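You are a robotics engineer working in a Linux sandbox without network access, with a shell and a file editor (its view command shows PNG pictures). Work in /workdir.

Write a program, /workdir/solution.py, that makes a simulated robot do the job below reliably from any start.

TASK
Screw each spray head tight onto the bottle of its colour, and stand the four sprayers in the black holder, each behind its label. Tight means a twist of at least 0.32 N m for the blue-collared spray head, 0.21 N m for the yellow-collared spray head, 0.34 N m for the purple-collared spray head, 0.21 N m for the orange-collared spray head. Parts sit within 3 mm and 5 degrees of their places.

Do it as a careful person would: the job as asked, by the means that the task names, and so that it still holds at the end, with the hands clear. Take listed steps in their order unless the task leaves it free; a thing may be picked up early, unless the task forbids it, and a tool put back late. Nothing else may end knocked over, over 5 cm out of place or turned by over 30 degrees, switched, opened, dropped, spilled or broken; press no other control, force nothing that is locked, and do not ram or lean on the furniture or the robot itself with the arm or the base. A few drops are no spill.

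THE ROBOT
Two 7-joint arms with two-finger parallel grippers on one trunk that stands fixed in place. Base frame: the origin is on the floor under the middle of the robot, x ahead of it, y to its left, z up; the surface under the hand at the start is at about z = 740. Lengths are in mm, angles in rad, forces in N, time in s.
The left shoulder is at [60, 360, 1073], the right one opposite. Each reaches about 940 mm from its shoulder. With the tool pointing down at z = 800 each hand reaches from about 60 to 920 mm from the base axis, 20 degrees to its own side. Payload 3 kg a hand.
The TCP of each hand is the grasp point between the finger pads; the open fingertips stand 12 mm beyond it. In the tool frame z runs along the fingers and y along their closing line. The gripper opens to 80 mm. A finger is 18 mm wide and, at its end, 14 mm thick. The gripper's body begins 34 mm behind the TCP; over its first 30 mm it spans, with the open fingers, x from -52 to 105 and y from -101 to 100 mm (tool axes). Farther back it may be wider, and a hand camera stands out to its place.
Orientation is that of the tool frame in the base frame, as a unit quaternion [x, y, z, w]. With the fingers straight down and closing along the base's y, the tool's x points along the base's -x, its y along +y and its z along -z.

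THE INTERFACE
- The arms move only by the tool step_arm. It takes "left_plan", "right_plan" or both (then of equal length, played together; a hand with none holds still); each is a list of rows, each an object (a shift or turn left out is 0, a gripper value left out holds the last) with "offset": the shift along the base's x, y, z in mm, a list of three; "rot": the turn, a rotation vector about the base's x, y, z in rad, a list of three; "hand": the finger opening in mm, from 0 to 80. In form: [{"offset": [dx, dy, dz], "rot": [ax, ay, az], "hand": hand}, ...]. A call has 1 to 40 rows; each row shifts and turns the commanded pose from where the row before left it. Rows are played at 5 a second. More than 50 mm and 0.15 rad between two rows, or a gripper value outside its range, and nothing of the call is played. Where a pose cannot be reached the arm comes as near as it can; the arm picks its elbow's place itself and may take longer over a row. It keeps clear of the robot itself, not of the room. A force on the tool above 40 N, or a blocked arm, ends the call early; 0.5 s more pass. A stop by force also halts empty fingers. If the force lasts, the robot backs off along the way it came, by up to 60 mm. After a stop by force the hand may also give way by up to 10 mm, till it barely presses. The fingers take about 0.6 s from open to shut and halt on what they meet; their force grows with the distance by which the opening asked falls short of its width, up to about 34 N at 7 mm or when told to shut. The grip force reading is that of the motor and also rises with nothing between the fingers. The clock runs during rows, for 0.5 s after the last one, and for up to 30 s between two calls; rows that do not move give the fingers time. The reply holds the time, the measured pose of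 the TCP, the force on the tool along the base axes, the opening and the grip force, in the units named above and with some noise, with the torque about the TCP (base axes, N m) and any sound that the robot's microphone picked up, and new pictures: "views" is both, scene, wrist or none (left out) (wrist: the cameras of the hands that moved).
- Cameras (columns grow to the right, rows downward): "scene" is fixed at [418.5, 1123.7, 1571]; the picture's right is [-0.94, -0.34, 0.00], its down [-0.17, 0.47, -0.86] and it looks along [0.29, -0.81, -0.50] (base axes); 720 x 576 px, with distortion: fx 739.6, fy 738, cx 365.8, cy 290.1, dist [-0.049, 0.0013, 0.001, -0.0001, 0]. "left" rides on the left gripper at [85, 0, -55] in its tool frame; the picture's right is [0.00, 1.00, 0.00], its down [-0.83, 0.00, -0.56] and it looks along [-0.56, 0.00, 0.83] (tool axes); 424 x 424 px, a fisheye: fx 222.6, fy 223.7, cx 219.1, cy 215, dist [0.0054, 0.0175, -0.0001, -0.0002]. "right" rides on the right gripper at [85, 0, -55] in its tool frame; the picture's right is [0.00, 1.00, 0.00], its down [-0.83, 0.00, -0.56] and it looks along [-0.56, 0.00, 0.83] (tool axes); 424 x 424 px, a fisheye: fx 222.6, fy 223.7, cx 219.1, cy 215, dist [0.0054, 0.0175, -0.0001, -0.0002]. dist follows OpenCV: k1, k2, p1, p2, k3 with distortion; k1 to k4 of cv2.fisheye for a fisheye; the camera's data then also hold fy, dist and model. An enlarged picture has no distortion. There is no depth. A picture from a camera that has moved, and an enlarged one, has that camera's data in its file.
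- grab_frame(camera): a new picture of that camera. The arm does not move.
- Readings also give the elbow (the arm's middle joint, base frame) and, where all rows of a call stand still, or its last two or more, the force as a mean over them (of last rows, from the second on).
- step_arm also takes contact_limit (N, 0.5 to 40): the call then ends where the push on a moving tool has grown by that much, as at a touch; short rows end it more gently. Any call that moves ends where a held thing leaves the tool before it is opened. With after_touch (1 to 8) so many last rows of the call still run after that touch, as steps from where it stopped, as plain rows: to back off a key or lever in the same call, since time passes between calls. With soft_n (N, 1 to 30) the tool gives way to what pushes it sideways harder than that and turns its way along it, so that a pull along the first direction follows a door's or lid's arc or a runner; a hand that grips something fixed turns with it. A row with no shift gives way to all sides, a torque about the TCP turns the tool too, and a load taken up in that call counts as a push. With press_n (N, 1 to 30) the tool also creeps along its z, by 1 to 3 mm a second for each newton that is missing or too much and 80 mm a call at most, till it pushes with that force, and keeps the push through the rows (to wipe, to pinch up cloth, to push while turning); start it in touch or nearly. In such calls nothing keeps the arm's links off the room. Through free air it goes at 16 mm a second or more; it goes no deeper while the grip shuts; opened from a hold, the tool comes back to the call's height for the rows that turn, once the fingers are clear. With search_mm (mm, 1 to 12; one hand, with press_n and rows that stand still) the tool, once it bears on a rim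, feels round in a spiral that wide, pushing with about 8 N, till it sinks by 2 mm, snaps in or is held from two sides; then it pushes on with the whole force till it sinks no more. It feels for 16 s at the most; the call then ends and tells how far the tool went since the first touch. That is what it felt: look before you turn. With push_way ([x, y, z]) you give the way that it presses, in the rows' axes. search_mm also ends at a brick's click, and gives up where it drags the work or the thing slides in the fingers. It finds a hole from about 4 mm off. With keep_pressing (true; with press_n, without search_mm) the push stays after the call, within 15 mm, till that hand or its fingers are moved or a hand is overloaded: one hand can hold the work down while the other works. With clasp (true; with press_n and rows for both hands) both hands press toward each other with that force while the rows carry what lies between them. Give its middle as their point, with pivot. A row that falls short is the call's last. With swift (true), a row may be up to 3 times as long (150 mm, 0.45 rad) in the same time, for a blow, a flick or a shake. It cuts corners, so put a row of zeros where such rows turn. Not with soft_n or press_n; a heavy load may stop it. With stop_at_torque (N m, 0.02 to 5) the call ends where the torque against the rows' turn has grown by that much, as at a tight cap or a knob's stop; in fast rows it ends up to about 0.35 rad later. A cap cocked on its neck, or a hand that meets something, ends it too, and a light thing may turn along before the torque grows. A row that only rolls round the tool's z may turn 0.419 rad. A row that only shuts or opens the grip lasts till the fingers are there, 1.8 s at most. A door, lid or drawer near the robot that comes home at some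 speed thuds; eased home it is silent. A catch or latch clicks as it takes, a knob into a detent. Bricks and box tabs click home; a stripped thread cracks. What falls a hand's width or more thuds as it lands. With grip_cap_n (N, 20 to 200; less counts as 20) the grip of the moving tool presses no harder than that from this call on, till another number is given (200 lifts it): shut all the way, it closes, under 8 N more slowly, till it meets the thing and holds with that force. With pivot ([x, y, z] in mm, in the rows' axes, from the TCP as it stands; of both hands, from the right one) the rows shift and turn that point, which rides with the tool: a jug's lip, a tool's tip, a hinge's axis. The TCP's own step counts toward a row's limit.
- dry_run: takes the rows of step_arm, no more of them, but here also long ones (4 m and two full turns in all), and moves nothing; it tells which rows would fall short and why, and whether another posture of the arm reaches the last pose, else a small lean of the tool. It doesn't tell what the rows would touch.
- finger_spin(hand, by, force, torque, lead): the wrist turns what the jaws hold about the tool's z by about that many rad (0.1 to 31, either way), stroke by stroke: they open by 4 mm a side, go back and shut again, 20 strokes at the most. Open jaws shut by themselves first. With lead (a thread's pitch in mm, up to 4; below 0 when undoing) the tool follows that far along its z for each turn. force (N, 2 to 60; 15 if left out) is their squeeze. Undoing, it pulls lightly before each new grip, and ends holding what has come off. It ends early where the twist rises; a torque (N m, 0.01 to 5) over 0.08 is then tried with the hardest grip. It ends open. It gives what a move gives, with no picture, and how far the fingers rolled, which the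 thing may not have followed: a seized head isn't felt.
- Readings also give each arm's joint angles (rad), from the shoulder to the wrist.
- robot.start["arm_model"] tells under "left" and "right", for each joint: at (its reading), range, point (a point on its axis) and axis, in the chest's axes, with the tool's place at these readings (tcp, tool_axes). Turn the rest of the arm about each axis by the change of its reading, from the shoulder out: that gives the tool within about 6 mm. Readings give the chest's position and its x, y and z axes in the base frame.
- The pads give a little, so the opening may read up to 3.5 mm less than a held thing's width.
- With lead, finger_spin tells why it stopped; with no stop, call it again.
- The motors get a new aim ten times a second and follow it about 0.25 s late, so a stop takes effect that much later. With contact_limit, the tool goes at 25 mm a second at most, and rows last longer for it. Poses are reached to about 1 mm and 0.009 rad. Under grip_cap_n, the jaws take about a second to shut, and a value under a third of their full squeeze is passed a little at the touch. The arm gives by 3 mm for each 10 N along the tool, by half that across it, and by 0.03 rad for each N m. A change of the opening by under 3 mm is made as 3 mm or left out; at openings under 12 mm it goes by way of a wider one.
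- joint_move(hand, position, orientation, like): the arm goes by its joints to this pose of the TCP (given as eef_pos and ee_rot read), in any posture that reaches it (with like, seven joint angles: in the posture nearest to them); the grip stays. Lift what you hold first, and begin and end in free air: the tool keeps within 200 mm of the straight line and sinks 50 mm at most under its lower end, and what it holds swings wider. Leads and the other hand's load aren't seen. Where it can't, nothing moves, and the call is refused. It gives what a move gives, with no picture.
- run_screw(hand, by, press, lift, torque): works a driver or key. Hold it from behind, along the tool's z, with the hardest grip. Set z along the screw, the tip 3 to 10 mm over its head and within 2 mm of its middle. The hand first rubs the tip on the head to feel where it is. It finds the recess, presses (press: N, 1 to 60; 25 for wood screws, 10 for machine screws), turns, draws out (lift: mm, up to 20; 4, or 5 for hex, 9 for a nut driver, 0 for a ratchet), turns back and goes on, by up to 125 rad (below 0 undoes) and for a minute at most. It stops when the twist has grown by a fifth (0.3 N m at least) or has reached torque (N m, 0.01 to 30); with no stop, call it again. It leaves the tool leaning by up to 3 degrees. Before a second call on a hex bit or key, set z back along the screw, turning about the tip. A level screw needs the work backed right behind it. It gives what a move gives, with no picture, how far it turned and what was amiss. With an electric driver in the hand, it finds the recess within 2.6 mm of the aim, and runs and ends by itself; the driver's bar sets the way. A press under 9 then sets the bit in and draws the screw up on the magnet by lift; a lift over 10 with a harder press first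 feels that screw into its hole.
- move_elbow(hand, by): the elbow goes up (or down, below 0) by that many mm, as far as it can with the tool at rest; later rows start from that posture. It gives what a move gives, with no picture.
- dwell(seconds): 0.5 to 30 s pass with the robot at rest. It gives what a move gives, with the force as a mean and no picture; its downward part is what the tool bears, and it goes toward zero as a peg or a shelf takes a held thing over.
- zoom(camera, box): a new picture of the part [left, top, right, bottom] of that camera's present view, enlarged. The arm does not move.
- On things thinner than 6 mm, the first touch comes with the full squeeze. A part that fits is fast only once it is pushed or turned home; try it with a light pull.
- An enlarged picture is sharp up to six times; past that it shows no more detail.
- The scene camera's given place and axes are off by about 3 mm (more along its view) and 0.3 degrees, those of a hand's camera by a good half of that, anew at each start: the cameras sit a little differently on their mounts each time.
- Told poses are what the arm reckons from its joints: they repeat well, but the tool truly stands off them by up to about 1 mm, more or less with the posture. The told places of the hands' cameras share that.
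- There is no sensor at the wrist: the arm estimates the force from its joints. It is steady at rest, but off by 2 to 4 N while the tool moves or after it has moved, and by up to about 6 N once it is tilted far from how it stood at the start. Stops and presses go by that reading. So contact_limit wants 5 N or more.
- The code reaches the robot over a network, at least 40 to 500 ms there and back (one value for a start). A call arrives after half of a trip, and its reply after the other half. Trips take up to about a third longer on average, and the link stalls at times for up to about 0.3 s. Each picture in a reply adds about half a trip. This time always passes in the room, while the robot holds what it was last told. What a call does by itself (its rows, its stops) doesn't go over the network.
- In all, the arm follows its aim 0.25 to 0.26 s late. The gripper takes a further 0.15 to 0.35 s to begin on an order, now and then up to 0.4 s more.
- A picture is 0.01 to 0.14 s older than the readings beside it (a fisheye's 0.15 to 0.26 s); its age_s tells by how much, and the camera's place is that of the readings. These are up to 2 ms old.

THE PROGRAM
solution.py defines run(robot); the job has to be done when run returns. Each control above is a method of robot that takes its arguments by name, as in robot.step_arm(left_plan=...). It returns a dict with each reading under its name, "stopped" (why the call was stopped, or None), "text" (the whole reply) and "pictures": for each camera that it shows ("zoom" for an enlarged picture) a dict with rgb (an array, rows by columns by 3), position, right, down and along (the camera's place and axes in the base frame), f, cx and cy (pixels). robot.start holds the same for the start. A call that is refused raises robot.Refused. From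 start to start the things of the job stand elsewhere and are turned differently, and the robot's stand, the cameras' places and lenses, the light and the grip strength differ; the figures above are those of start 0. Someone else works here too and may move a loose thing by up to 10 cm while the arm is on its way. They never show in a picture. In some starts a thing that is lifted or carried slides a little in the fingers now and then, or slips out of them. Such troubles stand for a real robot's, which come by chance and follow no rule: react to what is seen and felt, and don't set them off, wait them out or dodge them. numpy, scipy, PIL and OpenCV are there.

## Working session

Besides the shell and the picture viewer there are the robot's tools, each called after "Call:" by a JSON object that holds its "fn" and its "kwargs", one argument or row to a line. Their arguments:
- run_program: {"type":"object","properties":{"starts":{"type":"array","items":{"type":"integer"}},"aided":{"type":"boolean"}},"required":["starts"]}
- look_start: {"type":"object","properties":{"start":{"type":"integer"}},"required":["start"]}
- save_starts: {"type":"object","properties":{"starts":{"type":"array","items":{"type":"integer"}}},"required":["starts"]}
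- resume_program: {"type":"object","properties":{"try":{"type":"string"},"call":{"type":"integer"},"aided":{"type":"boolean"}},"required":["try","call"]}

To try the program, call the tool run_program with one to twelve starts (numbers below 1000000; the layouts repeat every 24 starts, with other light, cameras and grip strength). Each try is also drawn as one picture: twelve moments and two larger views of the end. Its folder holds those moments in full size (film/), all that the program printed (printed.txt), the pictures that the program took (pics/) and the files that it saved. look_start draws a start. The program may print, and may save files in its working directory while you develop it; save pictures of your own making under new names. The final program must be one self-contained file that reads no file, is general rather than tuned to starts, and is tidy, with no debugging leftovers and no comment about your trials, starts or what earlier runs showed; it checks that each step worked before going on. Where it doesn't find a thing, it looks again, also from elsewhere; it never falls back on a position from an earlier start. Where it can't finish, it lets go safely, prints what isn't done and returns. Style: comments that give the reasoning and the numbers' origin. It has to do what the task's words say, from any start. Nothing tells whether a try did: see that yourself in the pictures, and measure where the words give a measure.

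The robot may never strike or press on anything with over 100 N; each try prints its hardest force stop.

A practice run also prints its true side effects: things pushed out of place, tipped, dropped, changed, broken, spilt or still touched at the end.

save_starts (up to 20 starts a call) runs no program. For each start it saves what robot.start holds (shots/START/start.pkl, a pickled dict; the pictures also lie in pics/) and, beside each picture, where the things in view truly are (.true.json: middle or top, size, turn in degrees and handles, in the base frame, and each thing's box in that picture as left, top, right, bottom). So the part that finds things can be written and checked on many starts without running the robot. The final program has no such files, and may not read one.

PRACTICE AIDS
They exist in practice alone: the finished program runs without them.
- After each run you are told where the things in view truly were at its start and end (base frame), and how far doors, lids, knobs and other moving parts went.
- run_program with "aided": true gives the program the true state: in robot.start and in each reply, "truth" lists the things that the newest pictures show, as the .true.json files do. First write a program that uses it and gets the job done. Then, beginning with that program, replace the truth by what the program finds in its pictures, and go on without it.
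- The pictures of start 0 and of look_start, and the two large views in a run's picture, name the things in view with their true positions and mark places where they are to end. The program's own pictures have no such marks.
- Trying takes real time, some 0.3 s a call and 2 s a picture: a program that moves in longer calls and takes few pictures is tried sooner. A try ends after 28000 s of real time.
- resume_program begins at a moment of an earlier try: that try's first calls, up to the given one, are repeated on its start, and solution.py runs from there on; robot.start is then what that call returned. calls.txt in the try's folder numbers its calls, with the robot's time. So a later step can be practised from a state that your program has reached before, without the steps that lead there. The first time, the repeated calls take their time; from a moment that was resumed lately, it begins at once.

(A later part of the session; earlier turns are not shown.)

View /workdir/pics/lying.png

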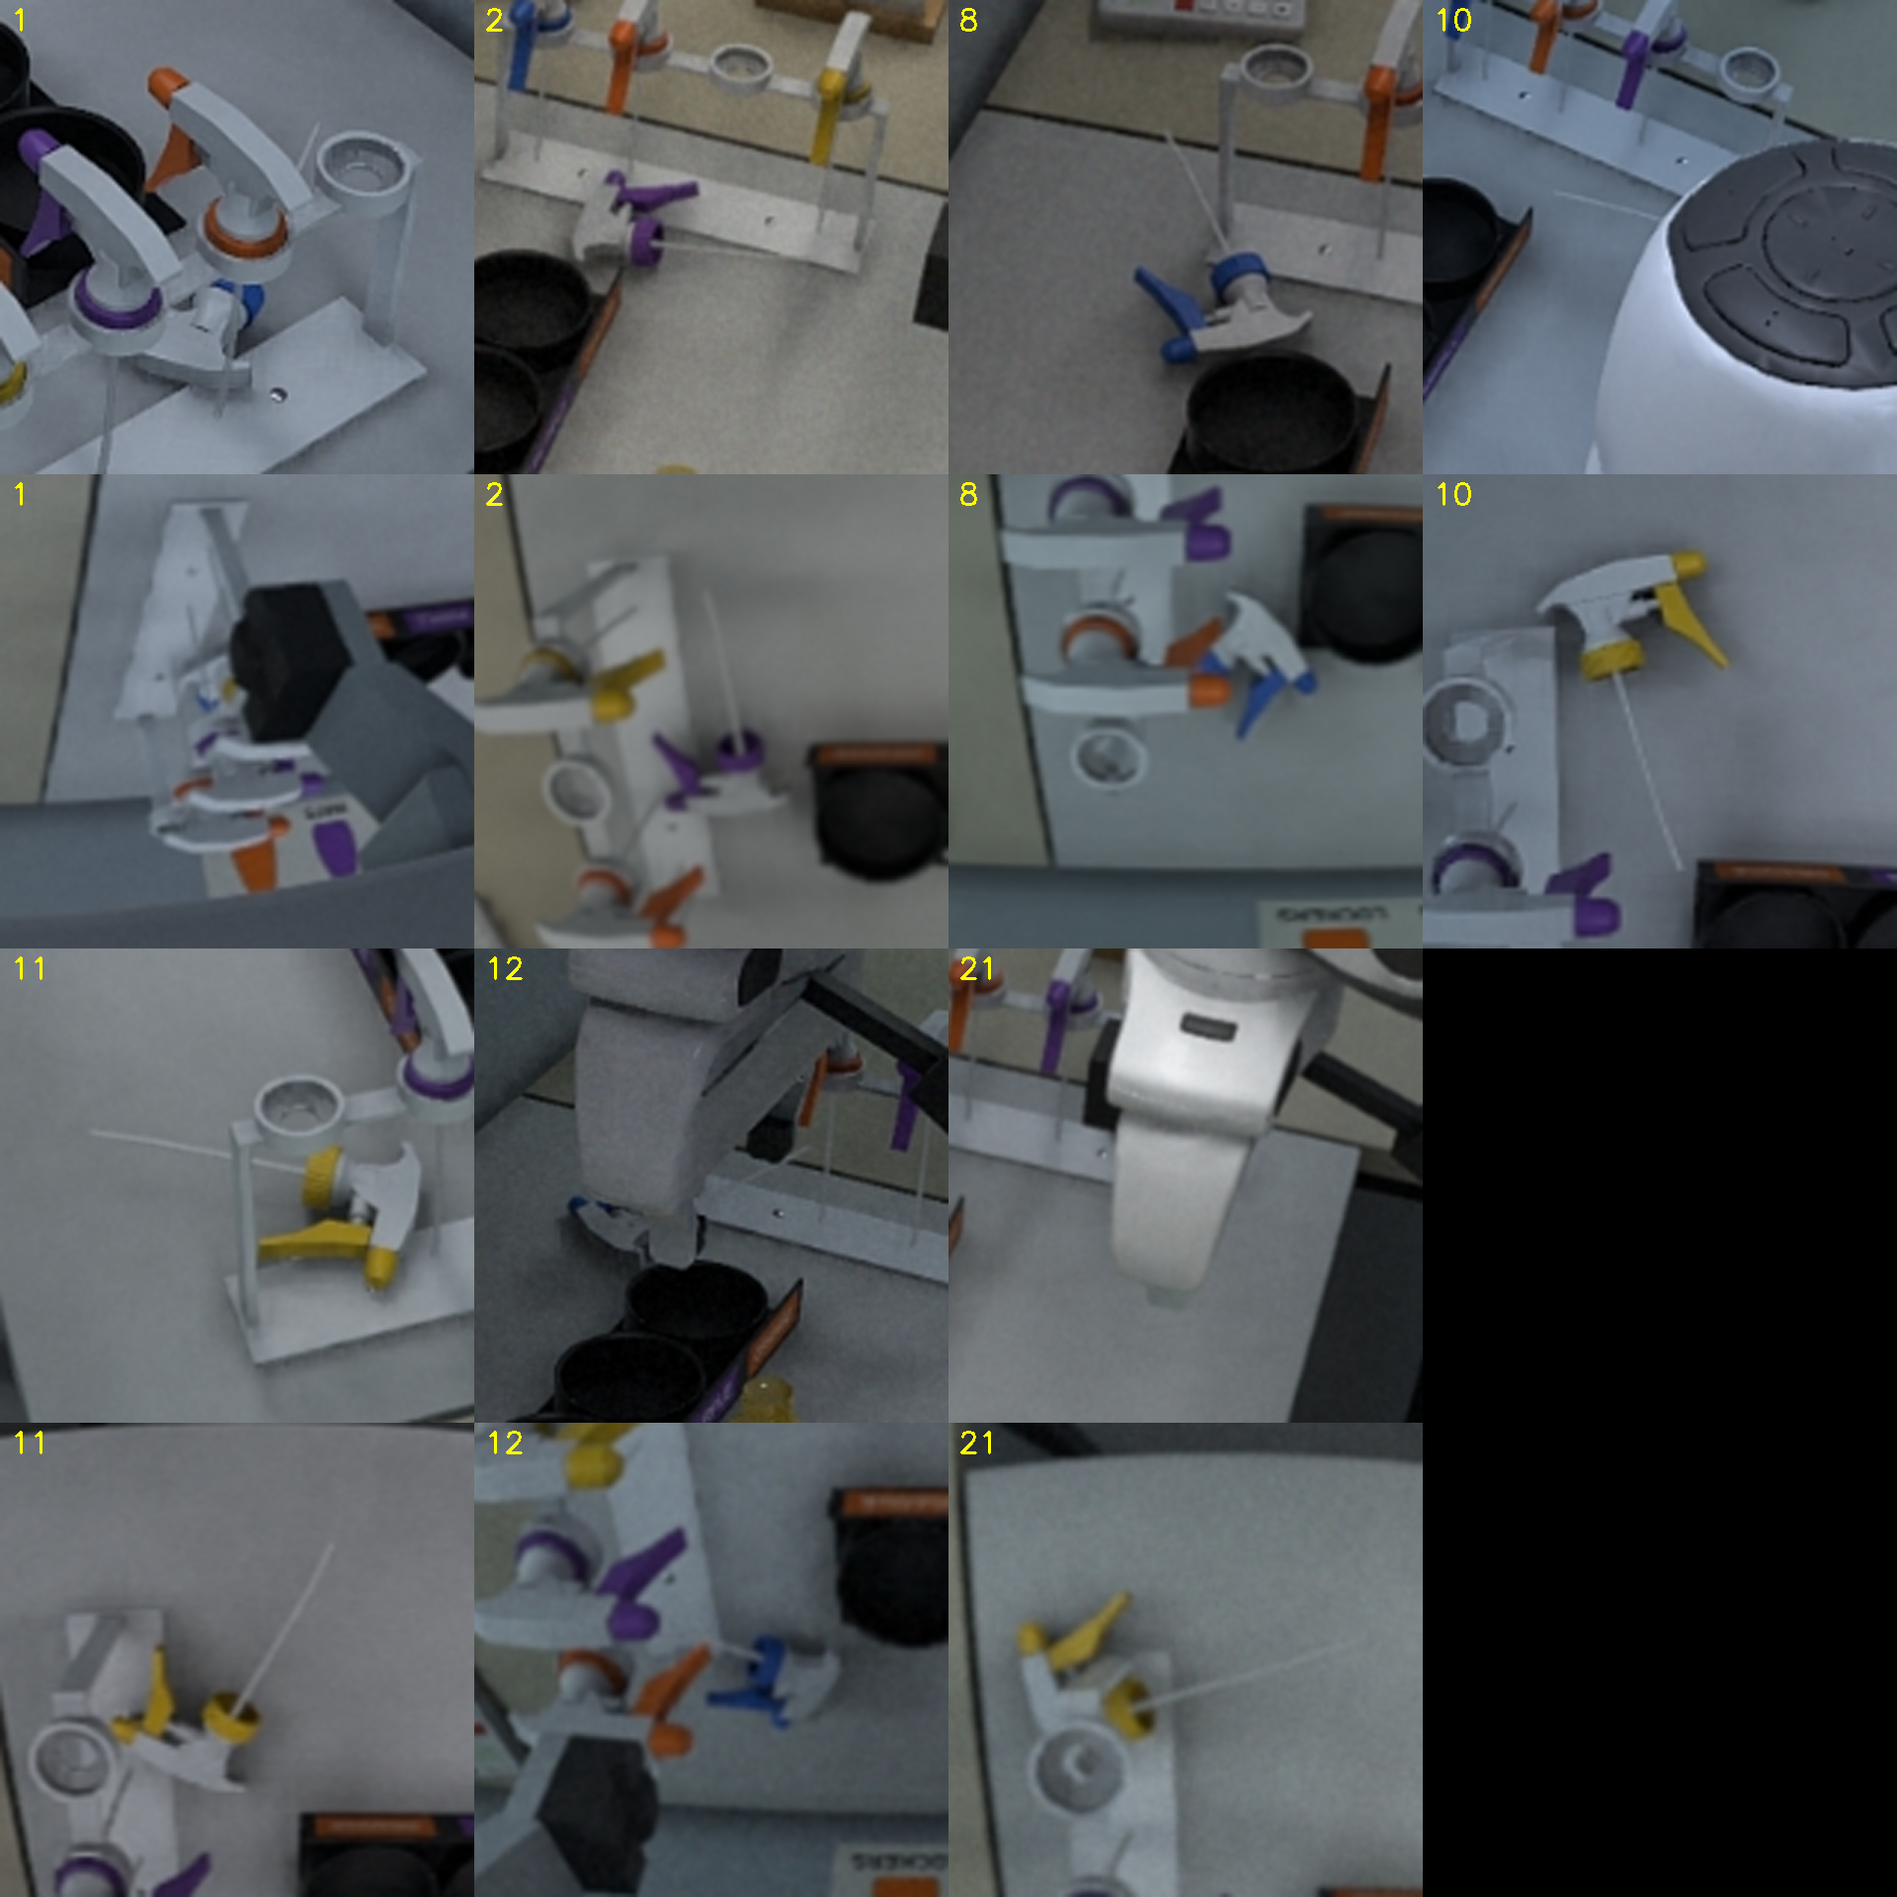

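```bash
mkdir -p /workdir/dev && cd /workdir && cat > dev/base0.py <<'E'
import numpy as np, cv2, pickle, json
from scipy.spatial.transform import Rotation as Rot
def pose(st,h): return np.array(st[h+'_eef_pos'],float), Rot.from_quat(st[h+'_ee_rot']).as_matrix()
DOWN=np.diag([-1.,1,-1])
def Rz(a): return Rot.from_rotvec([0,0,a]).as_matrix()
def Ry(a): return Rot.from_rotvec([0,a,0]).as_matrix()
def Rx(a): return Rot.from_rotvec([a,0,0]).as_matrix()
def project(cam,P):
    P=np.atleast_2d(np.asarray(P,float))-np.asarray(cam['position'])
    x=P@np.asarray(cam['right']);y=P@np.asarray(cam['down']);z=P@np.asarray(cam['along'])
    d=cam.get('dist');m=cam.get('model')
    if m=='fisheye':
        r=np.hypot(x,y)+1e-9;t=np.arctan2(r,z)
        td=t*(1+d[0]*t**2+d[1]*t**4+d[2]*t**6+d[3]*t**8)
        a,b=x/r*td,y/r*td
    else:
        a,b=x/z,y/z
        if d is not None and len(d):
            r2=a*a+b*b;k=1+d[0]*r2+d[1]*r2**2+d[4]*r2**3
            a,b=a*k+2*d[2]*a*b+d[3]*(r2+2*a*a),b*k+d[2]*(r2+2*b*b)+2*d[3]*a*b
    return np.stack([cam['f']*a+cam['cx'],cam.get('fy',cam['f'])*b+cam['cy']],1)
class X:
    def __init__(s,robot):
        s.r=robot;s.st=robot.start;s.log=[];s.cams={}
        s.note(robot.start)
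    def note(s,st):
        if 'left_eef_pos' in st: s.st=st
        for c,p in st.get('pictures',{}).items():
            if c=='scene': s.cams[c]=p
            elif c in('left','right'):
                t,R=pose(s.st,c);q=dict(p);q['position']=R.T@(np.array(p['position'])-t)
                for k in('right','down','along'): q[k]=R.T@np.array(p[k])
                s.cams[c]=q
        return st
    def cam(s,c):
        if c not in s.cams: s.grab(c)
        q=dict(s.cams[c])
        if c!='scene':
            t,R=pose(s.st,c);q['position']=R@q['position']+t
            for k in('right','down','along'): q[k]=R@q[k]
        return q
    def show(s,h,tag=''):
        st=s.st
        print(tag,h,'t',st['time_s'],'p',st[h+'_eef_pos'],'F',st[h+'_contact_force'],'T',st[h+'_ft_torque'],'w',st[h+'_grip_width'],'gf',st[h+'_grip_force'],'q',np.round(st[h+'_joint angles'],2).tolist(),'stop',st['stopped'])
        for l in st['text'].split('\n'):
            if not l.startswith(('left_','right_','time_s','chest','pictures')): print('      |',l)
    def go(s,h,p=None,R=None,hand=None,v=45,w=0.14,still=0,**kw):
        p0,R0=pose(s.st,h)
        p=p0 if p is None else np.array(p,float);R=R0 if R is None else R
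        rv=Rot.from_matrix(R@R0.T).as_rotvec()
        n=max(1,int(np.ceil(max(np.linalg.norm(p-p0)/v,np.linalg.norm(rv)/w))))
        row={'offset':((p-p0)/n).tolist(),'rot':(rv/n).tolist()}
        if hand is not None: row['hand']=hand
        rows=[row]*n+[{}]*still
        for i in range(0,len(rows),40):
            s.note(s.r.step_arm(**{h+'_plan':rows[i:i+40]},**kw))
            if s.st['stopped']: break
        s.show(h,'go')
        return s.st
    def grip(s,h,w,**kw):
        s.note(s.r.step_arm(**{h+'_plan':[{'hand':w},{},{}]},**kw));s.show(h,'grip')
    def keep(s,tag,p,r):
        s.log.append(dict(tag=tag,pic=p,truth=r.get('truth'),st={k:v for k,v in s.st.items() if k not in('pictures','text')}))
        cv2.imwrite(f'm_{len(s.log)-1:02d}_{tag}.png',p['rgb'][:,:,::-1])
        pickle.dump(s.log,open('log.pkl','wb'))
    def grab(s,c,tag=''):
        r=s.note(s.r.grab_frame(camera=c));s.keep(c+tag,r['pictures'][c],r);return r
    def zoom(s,c,P,rad,tag=''):
        cam=s.cam(c);u=project(cam,P)[0];h=rad/np.linalg.norm(np.array(P)-cam['position'])*cam['f']
        H,W=cam['rgb'].shape[:2]
        box=[int(max(0,u[0]-h)),int(max(0,u[1]-h)),int(min(W,u[0]+h)),int(min(H,u[1]+h))]
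        try: r=s.r.zoom(camera=c,box=box)
        except s.r.Refused as e: print('refused',e,box);return
        p=r['pictures']['zoom'];print('zoom',tag,box,p['rgb'].shape,p['f'],p['cx'],p['cy'])
        s.keep(c+'z'+tag,p,r);return r
    def lookpose(s,P,R,d):
        a=R@np.array([-.56,0,.83]);c=np.array(P)-a/np.linalg.norm(a)*d
        return c-R@np.array([85,0,-55.])
E
cat > dev/e1.py <<'E'
def run(robot):
    x=X(robot)
    print(robot.start.get('truth'))
    x.go('right',[450,-400,1100]);x.go('left',[350,400,1150])
    r=x.zoom('scene',[708,-297,820],160,'rack');print(r['text'],{k:v for k,v in r['pictures']['zoom'].items() if k!='rgb'})
    R=Ry(np.radians(34))@DOWN
    P=[590,-214,755]
    x.go('right',x.lookpose(P,R,330),R)
    x.grab('right');r=x.zoom('right',P,130,'lying');print(r['text'],{k:v for k,v in r['pictures']['zoom'].items() if k!='rgb'})
    x.zoom('right',[560,-224,755],65,'lying2')
    x.zoom('right',[603,-297,870],50,'ring')
    x.go('right',[560,-297,980],DOWN)
    x.grab('right');x.zoom('right',[673,-285,895],65,'head');x.zoom('right',[603,-297,860],50,'ring')
    R=Ry(np.radians(-50))@DOWN
    P=[673,-290,880]
    x.go('right',[430,-297,980],DOWN)
    x.go('right',x.lookpose(P,R,300),R)
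    x.grab('right');x.zoom('right',[673,-285,895],65,'side');x.zoom('right',[603,-297,830],120,'side')
    x.go('right',[500,-297,1050],DOWN)
    x.go('right',[600,0,1000],DOWN)
    x.grab('right');x.zoom('right',[715,-110,760],110,'hold');x.zoom('right',[715,70,760],110,'hold')
    R=Rz(-np.pi/2)@DOWN
    x.go('right',[708,-130,1000],R)
    x.grab('right');x.zoom('right',[708,-297,820],170,'rackfront');x.zoom('right',[708,-285,895],70,'front')
    x.go('right',[673,-297,1000],R)
    x.grab('right');x.zoom('right',[673,-285,900],70,'top')
    x.zoom('scene',[673,-297,1050],160,'grip')
    x.go('right',[673,-297,1000],DOWN)
    x.zoom('scene',[673,-297,1050],160,'grip')
    R=Ry(np.radians(-50))@DOWN
    x.go('left',x.lookpose([590,85,830],R,300),R)
    x.grab('left');x.zoom('left',[590,85,811],85,'yellow');x.zoom('left',[542,234,811],85,'orange');x.zoom('left',[590,85,871],45,'yellowneck')
    x.zoom('left',[715,301,811],95,'blue');x.zoom('left',[941,257,811],115,'purple')
    x.zoom('scene',[715,301,811],95,'blue');x.zoom('scene',[941,257,811],95,'purple')
E
cat dev/base0.py dev/e1.py > solution.py
```

```text
(no output)
```

Call:
{"fn": "run_program", "kwargs": {
  "starts": [10],
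  "aided": true
}}

```text
start 10: the program ran to its end; ended at 32 s after 41 calls; force stops 0; side effects: none; picture: runs/004_start10/film.png
truly, at the start (base frame, mm): blue bottle middle [715.0, 301.0, 809.0], turned 3.0 degrees; yellow bottle middle [590.0, 85.0, 811.0], turned 177.0 degrees; purple bottle middle [941.0, 257.0, 809.0], turned -58.0 degrees; orange bottle middle [542.0, 234.0, 811.0], turned -94.0 degrees; blue-collared spray head middle [813.0, -285.0, 839.0], turned -90.0 degrees; yellow-collared spray head middle [616.0, -214.0, 764.0], turned -73.0 degrees; purple-collared spray head middle [673.0, -285.0, 839.0], turned -90.0 degrees; orange-collared spray head middle [743.0, -285.0, 839.0], turned -90.0 degrees; purple trigger middle [673.0, -257.0, 885.0], turned to -0.0 degrees (shut 0.0, open 20.0); orange trigger middle [743.0, -257.0, 885.0], turned to -0.0 degrees (shut 0.0, open 20.0); blue trigger middle [813.0, -257.0, 885.0], turned to -0.0 degrees (shut 0.0, open 20.0); yellow trigger middle [565.0, -200.0, 755.0], turned to -0.0 degrees (shut 0.0, open 20.0)
truly, at the end (base frame, mm): blue bottle middle [715.0, 301.0, 809.0], turned 3.0 degrees; yellow bottle middle [590.0, 85.0, 811.0], turned 177.0 degrees; purple bottle middle [941.0, 257.0, 809.0], turned -58.0 degrees; orange bottle middle [542.0, 234.0, 811.0], turned -94.0 degrees; blue-collared spray head middle [813.0, -285.0, 839.0], turned -90.0 degrees; yellow-collared spray head middle [616.0, -214.0, 764.0], turned -73.0 degrees; purple-collared spray head middle [673.0, -285.0, 839.0], turned -90.0 degrees; orange-collared spray head middle [743.0, -285.0, 839.0], turned -90.0 degrees; purple trigger middle [673.0, -257.0, 885.0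], turned to -0.0 degrees (shut 0.0, open 20.0); orange trigger middle [743.0, -257.0, 885.0], turned to -0.0 degrees (shut 0.0, open 20.0); blue trigger middle [813.0, -257.0, 885.0], turned to -0.0 degrees (shut 0.0, open 20.0); yellow trigger middle [565.0, -200.0, 755.0], turned to -0.0 degrees (shut 0.0, open 20.0); lane divider middle [648.0, -575.0, 775.0], turned -90.0 degrees; price ticket middle [593.0, -635.0, 767.0], turned -90.0 degrees; calculator middle [928.0, -550.0, 750.0], turned -78.0 degrees; punched back panel middle [699.0, -710.0, 821.0], turned -90.0 degrees
truly, parts that move: purple trigger turns from 0 (shut) to 20 (open) degrees: -0 at the start, -0 to -0 on the way, -0 at the end; orange trigger turns from 0 (shut) to 20 (open) degrees: -0 at the start, -0 to -0 on the way, -0 at the end; blue trigger turns from 0 (shut) to 20 (open) degrees: -0 at the start, -0 to -0 on the way, -0 at the end; yellow trigger turns from 0 (shut) to 20 (open) degrees: -0 at the start, -0 to -0 on the way, -0 at the end
 [-0.94, -1.01, 1.57, 2.81, 2.42, 0.48, -1.38] stop None
      | right joints allow a turn about the tool's z of: [4.189, -2.793]
zoom side [175, 177, 271, 273] (424, 424, 3) 946.6 194.1 166.5
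zoom side [103, 52, 322, 270] (424, 424, 3) 321.0 227.2 326.3
go right t 16.4 p [500.9, -297.0, 1050.6] F [3.1, 1.8, -0.6] T [-0.07, 0.39, -0.02] w 79.9 gf 0.0 q [-1.11, -0.72, 1.12, 2.39, 0.68, 1.2, -0.39] stop None
      | right joints allow a turn about the tool's z of: [2.793, -3.665]
go right t 18.6 p [599.2, 0.1, 1000.3] F [0.8, 0.2, 0.6] T [-0.2, 0.24, 0.05] w 79.9 gf 0.0 q [-1.56, -0.84, 1.85, 1.7, 0.84, 1.27, 0.1] stop None
      | right joints allow a turn about the tool's z of: [2.094, -4.014]
zoom hold [87, 148, 218, 279] (424, 424, 3) 615.0 427.0 216.9
zoom hold [194, 147, 329, 281] (424, 424, 3) 630.2 73.7 215.3
go right t 21.9 p [709.2, -129.9, 999.8] F [-0.1, 0.8, 1.0] T [-0.15, 0.11, 0.06] w 79.9 gf 0.0 q [-1.9, -1.05, 1.77, 1.5, 1.03, 1.43, 1.4] stop None
      | right joints allow a turn about the tool's z of: [0.698, -5.411]
zoom rackfront [107, 154, 327, 373] (424, 424, 3) 324.2 216.7 109.2
zoom front [163, 246, 271, 354] (424, 424, 3) 719.0 220.0 -100.5
go right t 24.3 p [672.9, -296.4, 1000.7] F [1.1, 0.7, 0.1] T [-0.2, 0.1, 0.04] w 79.9 gf 0.1 q [-1.9, -0.97, 1.66, 1.82, 1.0, 1.36, 1.08] stop None
      | right joints allow a turn about the tool's z of: [1.047, -5.061]
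zoom top [129, 90, 309, 270] (424, 424, 3) 442.3 212.2 299.6
zoom grip [369, 74, 533, 238] (579, 720, 3) 1798.5 61.6 758.9
go right t 28.3 p [672.7, -297.6, 999.6] F [0.7, 1.2, -1.1] T [-0.16, 0.06, 0.04] w 79.9 gf 0.0 q [-1.95, -0.74, 1.83, 1.85, 0.77, 1.19, -0.38] stop None
      | right joints allow a turn about the tool's z of: [2.618, -3.491]
zoom grip [369, 74, 533, 238] (579, 720, 3) 1798.5 61.6 758.9
go left t 31.4 p [388.7, 85.4, 891.8] F [1.9, -0.8, 0.3] T [-0.05, 0.2, 0.02] w 79.9 gf 0.2 q [-0.95, -0.61, 2.2, 2.78, 1.08, -0.43, 0.32] stop None
      | left joints allow a turn about the tool's z of: [6.109, -1.92]
zoom yellow [155, 136, 280, 261] (424, 424, 3) 704.5 217.5 269.9
zoom orange [272, 130, 399, 258] (424, 424, 3) 497.3 -120.9 278.0
zoom yellowneck [184, 210, 251, 277] (424, 424, 3) 1362.0 222.0 32.0
zoom blue [278, 166, 366, 254] (424, 424, 3) 825.5 -223.9 234.4
zoom purple [237, 181, 313, 257] (424, 424, 3) 1136.8 -92.0 189.5
zoom blue [215, 410, 319, 514] (579, 720, 3) 2828.8 901.3 -653.8
zoom purple [135, 334, 229, 429] (579, 720, 3) 3115.9 1468.8 -263.6
```

```bash
cd /workdir; ls runs/004_start10 runs/004_start10/pics | head -100 | tr '\n' ' '; sed -n 2,14p runs/004_start10/printed.txt | cut -c1-600; cat > dev/mont.py <<'E'
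import cv2,sys,numpy as np
out=sys.argv[1];n=int(sys.argv[2]);S=int(sys.argv[3]);ims=[]
for f in sys.argv[4:]:
    im=cv2.imread(f);k=S/max(im.shape[:2]);im=cv2.resize(im,None,fx=k,fy=k,interpolation=cv2.INTER_CUBIC if k>1 else cv2.INTER_AREA)
    c=np.zeros((S,S,3),np.uint8);c[:im.shape[0],:im.shape[1]]=im[:S,:S]
    cv2.putText(c,f.split('/')[-1][:-4],(4,14),0,.45,(0,255,255),1);ims.append(c)
while len(ims)%n: ims.append(ims[0]*0)
cv2.imwrite(out,np.vstack([np.hstack(ims[i:i+n]) for i in range(0,len(ims),n)]))
E
python3 dev/mont.py pics/a.png 4 480 $(ls runs/004_start10/m_*.png | head -12);python3 dev/mont.py pics/b.png 4 440 $(ls runs/004_start10/m_*.png | tail -n +13)
```

```text
runs/004_start10: calls.txt film film.png log.pkl m_00_scenezrack.png m_01_right.png m_02_rightzlying.png m_03_rightzlying2.png m_04_rightzring.png m_05_right.png m_06_rightzhead.png m_07_rightzring.png m_08_right.png m_09_rightzside.png m_10_rightzside.png m_11_right.png m_12_rightzhold.png m_13_rightzhold.png m_14_right.png m_15_rightzrackfront.png m_16_rightzfront.png m_17_right.png m_18_rightztop.png m_19_scenezgrip.png m_20_scenezgrip.png m_21_left.png m_22_leftzyellow.png m_23_leftzorange.png m_24_leftzyellowneck.png m_25_leftzblue.png m_26_leftzpurple.png m_27_scenezblue.png m_28_scenezpurple.png pics printed.txt solution.py  runs/004_start10/pics: 000_left.json 000_left.png 000_right.json 000_right.png 000_scene.json 000_scene.png 003_zoom.json 003_zoom.png 006_right.json 006_right.png 007_zoom.json 007_zoom.png 008_zoom.json 008_zoom.png 009_zoom.json 009_zoom.png 011_right.json 011_right.png 012_zoom.json 012_zoom.png 013_zoom.json 013_zoom.png 017_right.json 017_right.png 018_zoom.json 018_zoom.png 019_zoom.json 019_zoom.png 022_right.json 022_right.png 023_zoom.json 023_zoom.png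 024_zoom.json 024_zoom.png 027_right.json 027_right.png 028_zoom.json 028_zoom.png 029_zoom.json 029_zoom.png 031_right.json 031_right.png 032_zoom.json 032_zoom.png 033_zoom.json 033_zoom.png 036_zoom.json 036_zoom.png 038_left.json 038_left.png 039_zoom.json 039_zoom.png 040_zoom.json 040_zoom.png 041_zoom.json 041_zoom.png 042_zoom.json 042_zoom.png 043_zoom.json 043_zoom.png 044_zoom.json go right t 1.9 p [449.1, -400.3, 1100.1] F [1.3, -0.5, 0.5] T [0.06, 0.23, 0.06] w 79.9 gf 0.0 q [-0.01, -0.51, -0.08, 2.5, -0.04, 1.15, -0.07] stop None
      | right joints allow a turn about the tool's z of: [3.142, -4.538]
go left t 3.5 p [350.4, 400.4, 1149.6] F [1.0, -0.3, -0.2] T [0.14, -0.05, -0.15] w 79.9 gf 0.0 q [-0.0, -0.87, -0.1, 2.61, -0.08, 1.4, -0.06] stop None
      | left joints allow a turn about the tool's z of: [4.538, -3.316]
zoom rack [353, 159, 493, 299] (579, 720, 3) 2135.7 123.8 542.1
4.10 times; it has an f, cx and cy of its own {'position': array([ 443.5,  439.2, 1714.6]), 'right': array([-0.8719, -0.4897,  0.    ]), 'down': array([-0.4055,  0.7219, -0.5607]), 'along': array([ 0.2746, -0.4889, -0.828 ]), 'f': 2135.7, 'cx': 123.8, 'cy': 542.1, 'age_s': 0.115}
go right t 5.7 p [628.9, -213.9, 991.5] F [-1.0, 1.0, -1.0] T [-0.42, -0.07, 0.27] w 79.9 gf 0.1 q [0.14, 0.58, 0.08, 1.4, 0.08, 1.74, 0.22] stop None
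      | right joints allow a turn about the tool's z of: [1.92, -4.538]
zoom lying [132, 127, 307, 302] (424, 424, 3) 484.5 210.6 213.0
2.18 times; it has an f, cx and cy of its own {'position': array([ 589.8, -214.2, 1086.4]), 'right': array([ 2.0e-04,  1.0e+00, -2.3e-03]), 'down': array([ 1.0e+00, -2.0e-04,  3.4e-03]), 'along': array([ 0.0034, -0.0023, -1.    ]), 'f': 484.5, 'cx': 210.6, 'cy': 213.0, 'age_s': 0.178}
zoom lying2 [169, 150, 256, 238] (424, 424, 3) 1035.9 244.6 315.1
zoom ring [90, 179, 186, 275] (424, 424, 3) 815.4 546.0 160.1
go right t 7.6 p [560.3, -297.0, 980.8] F [0.7, 2.9, 0.3] T [-0.33, 0.22, 0.09] w 79.9 gf 0.1 q [0.09, -0.01, 0.03, 2.34, 0.01, 0.81, 0.12] stop None
```

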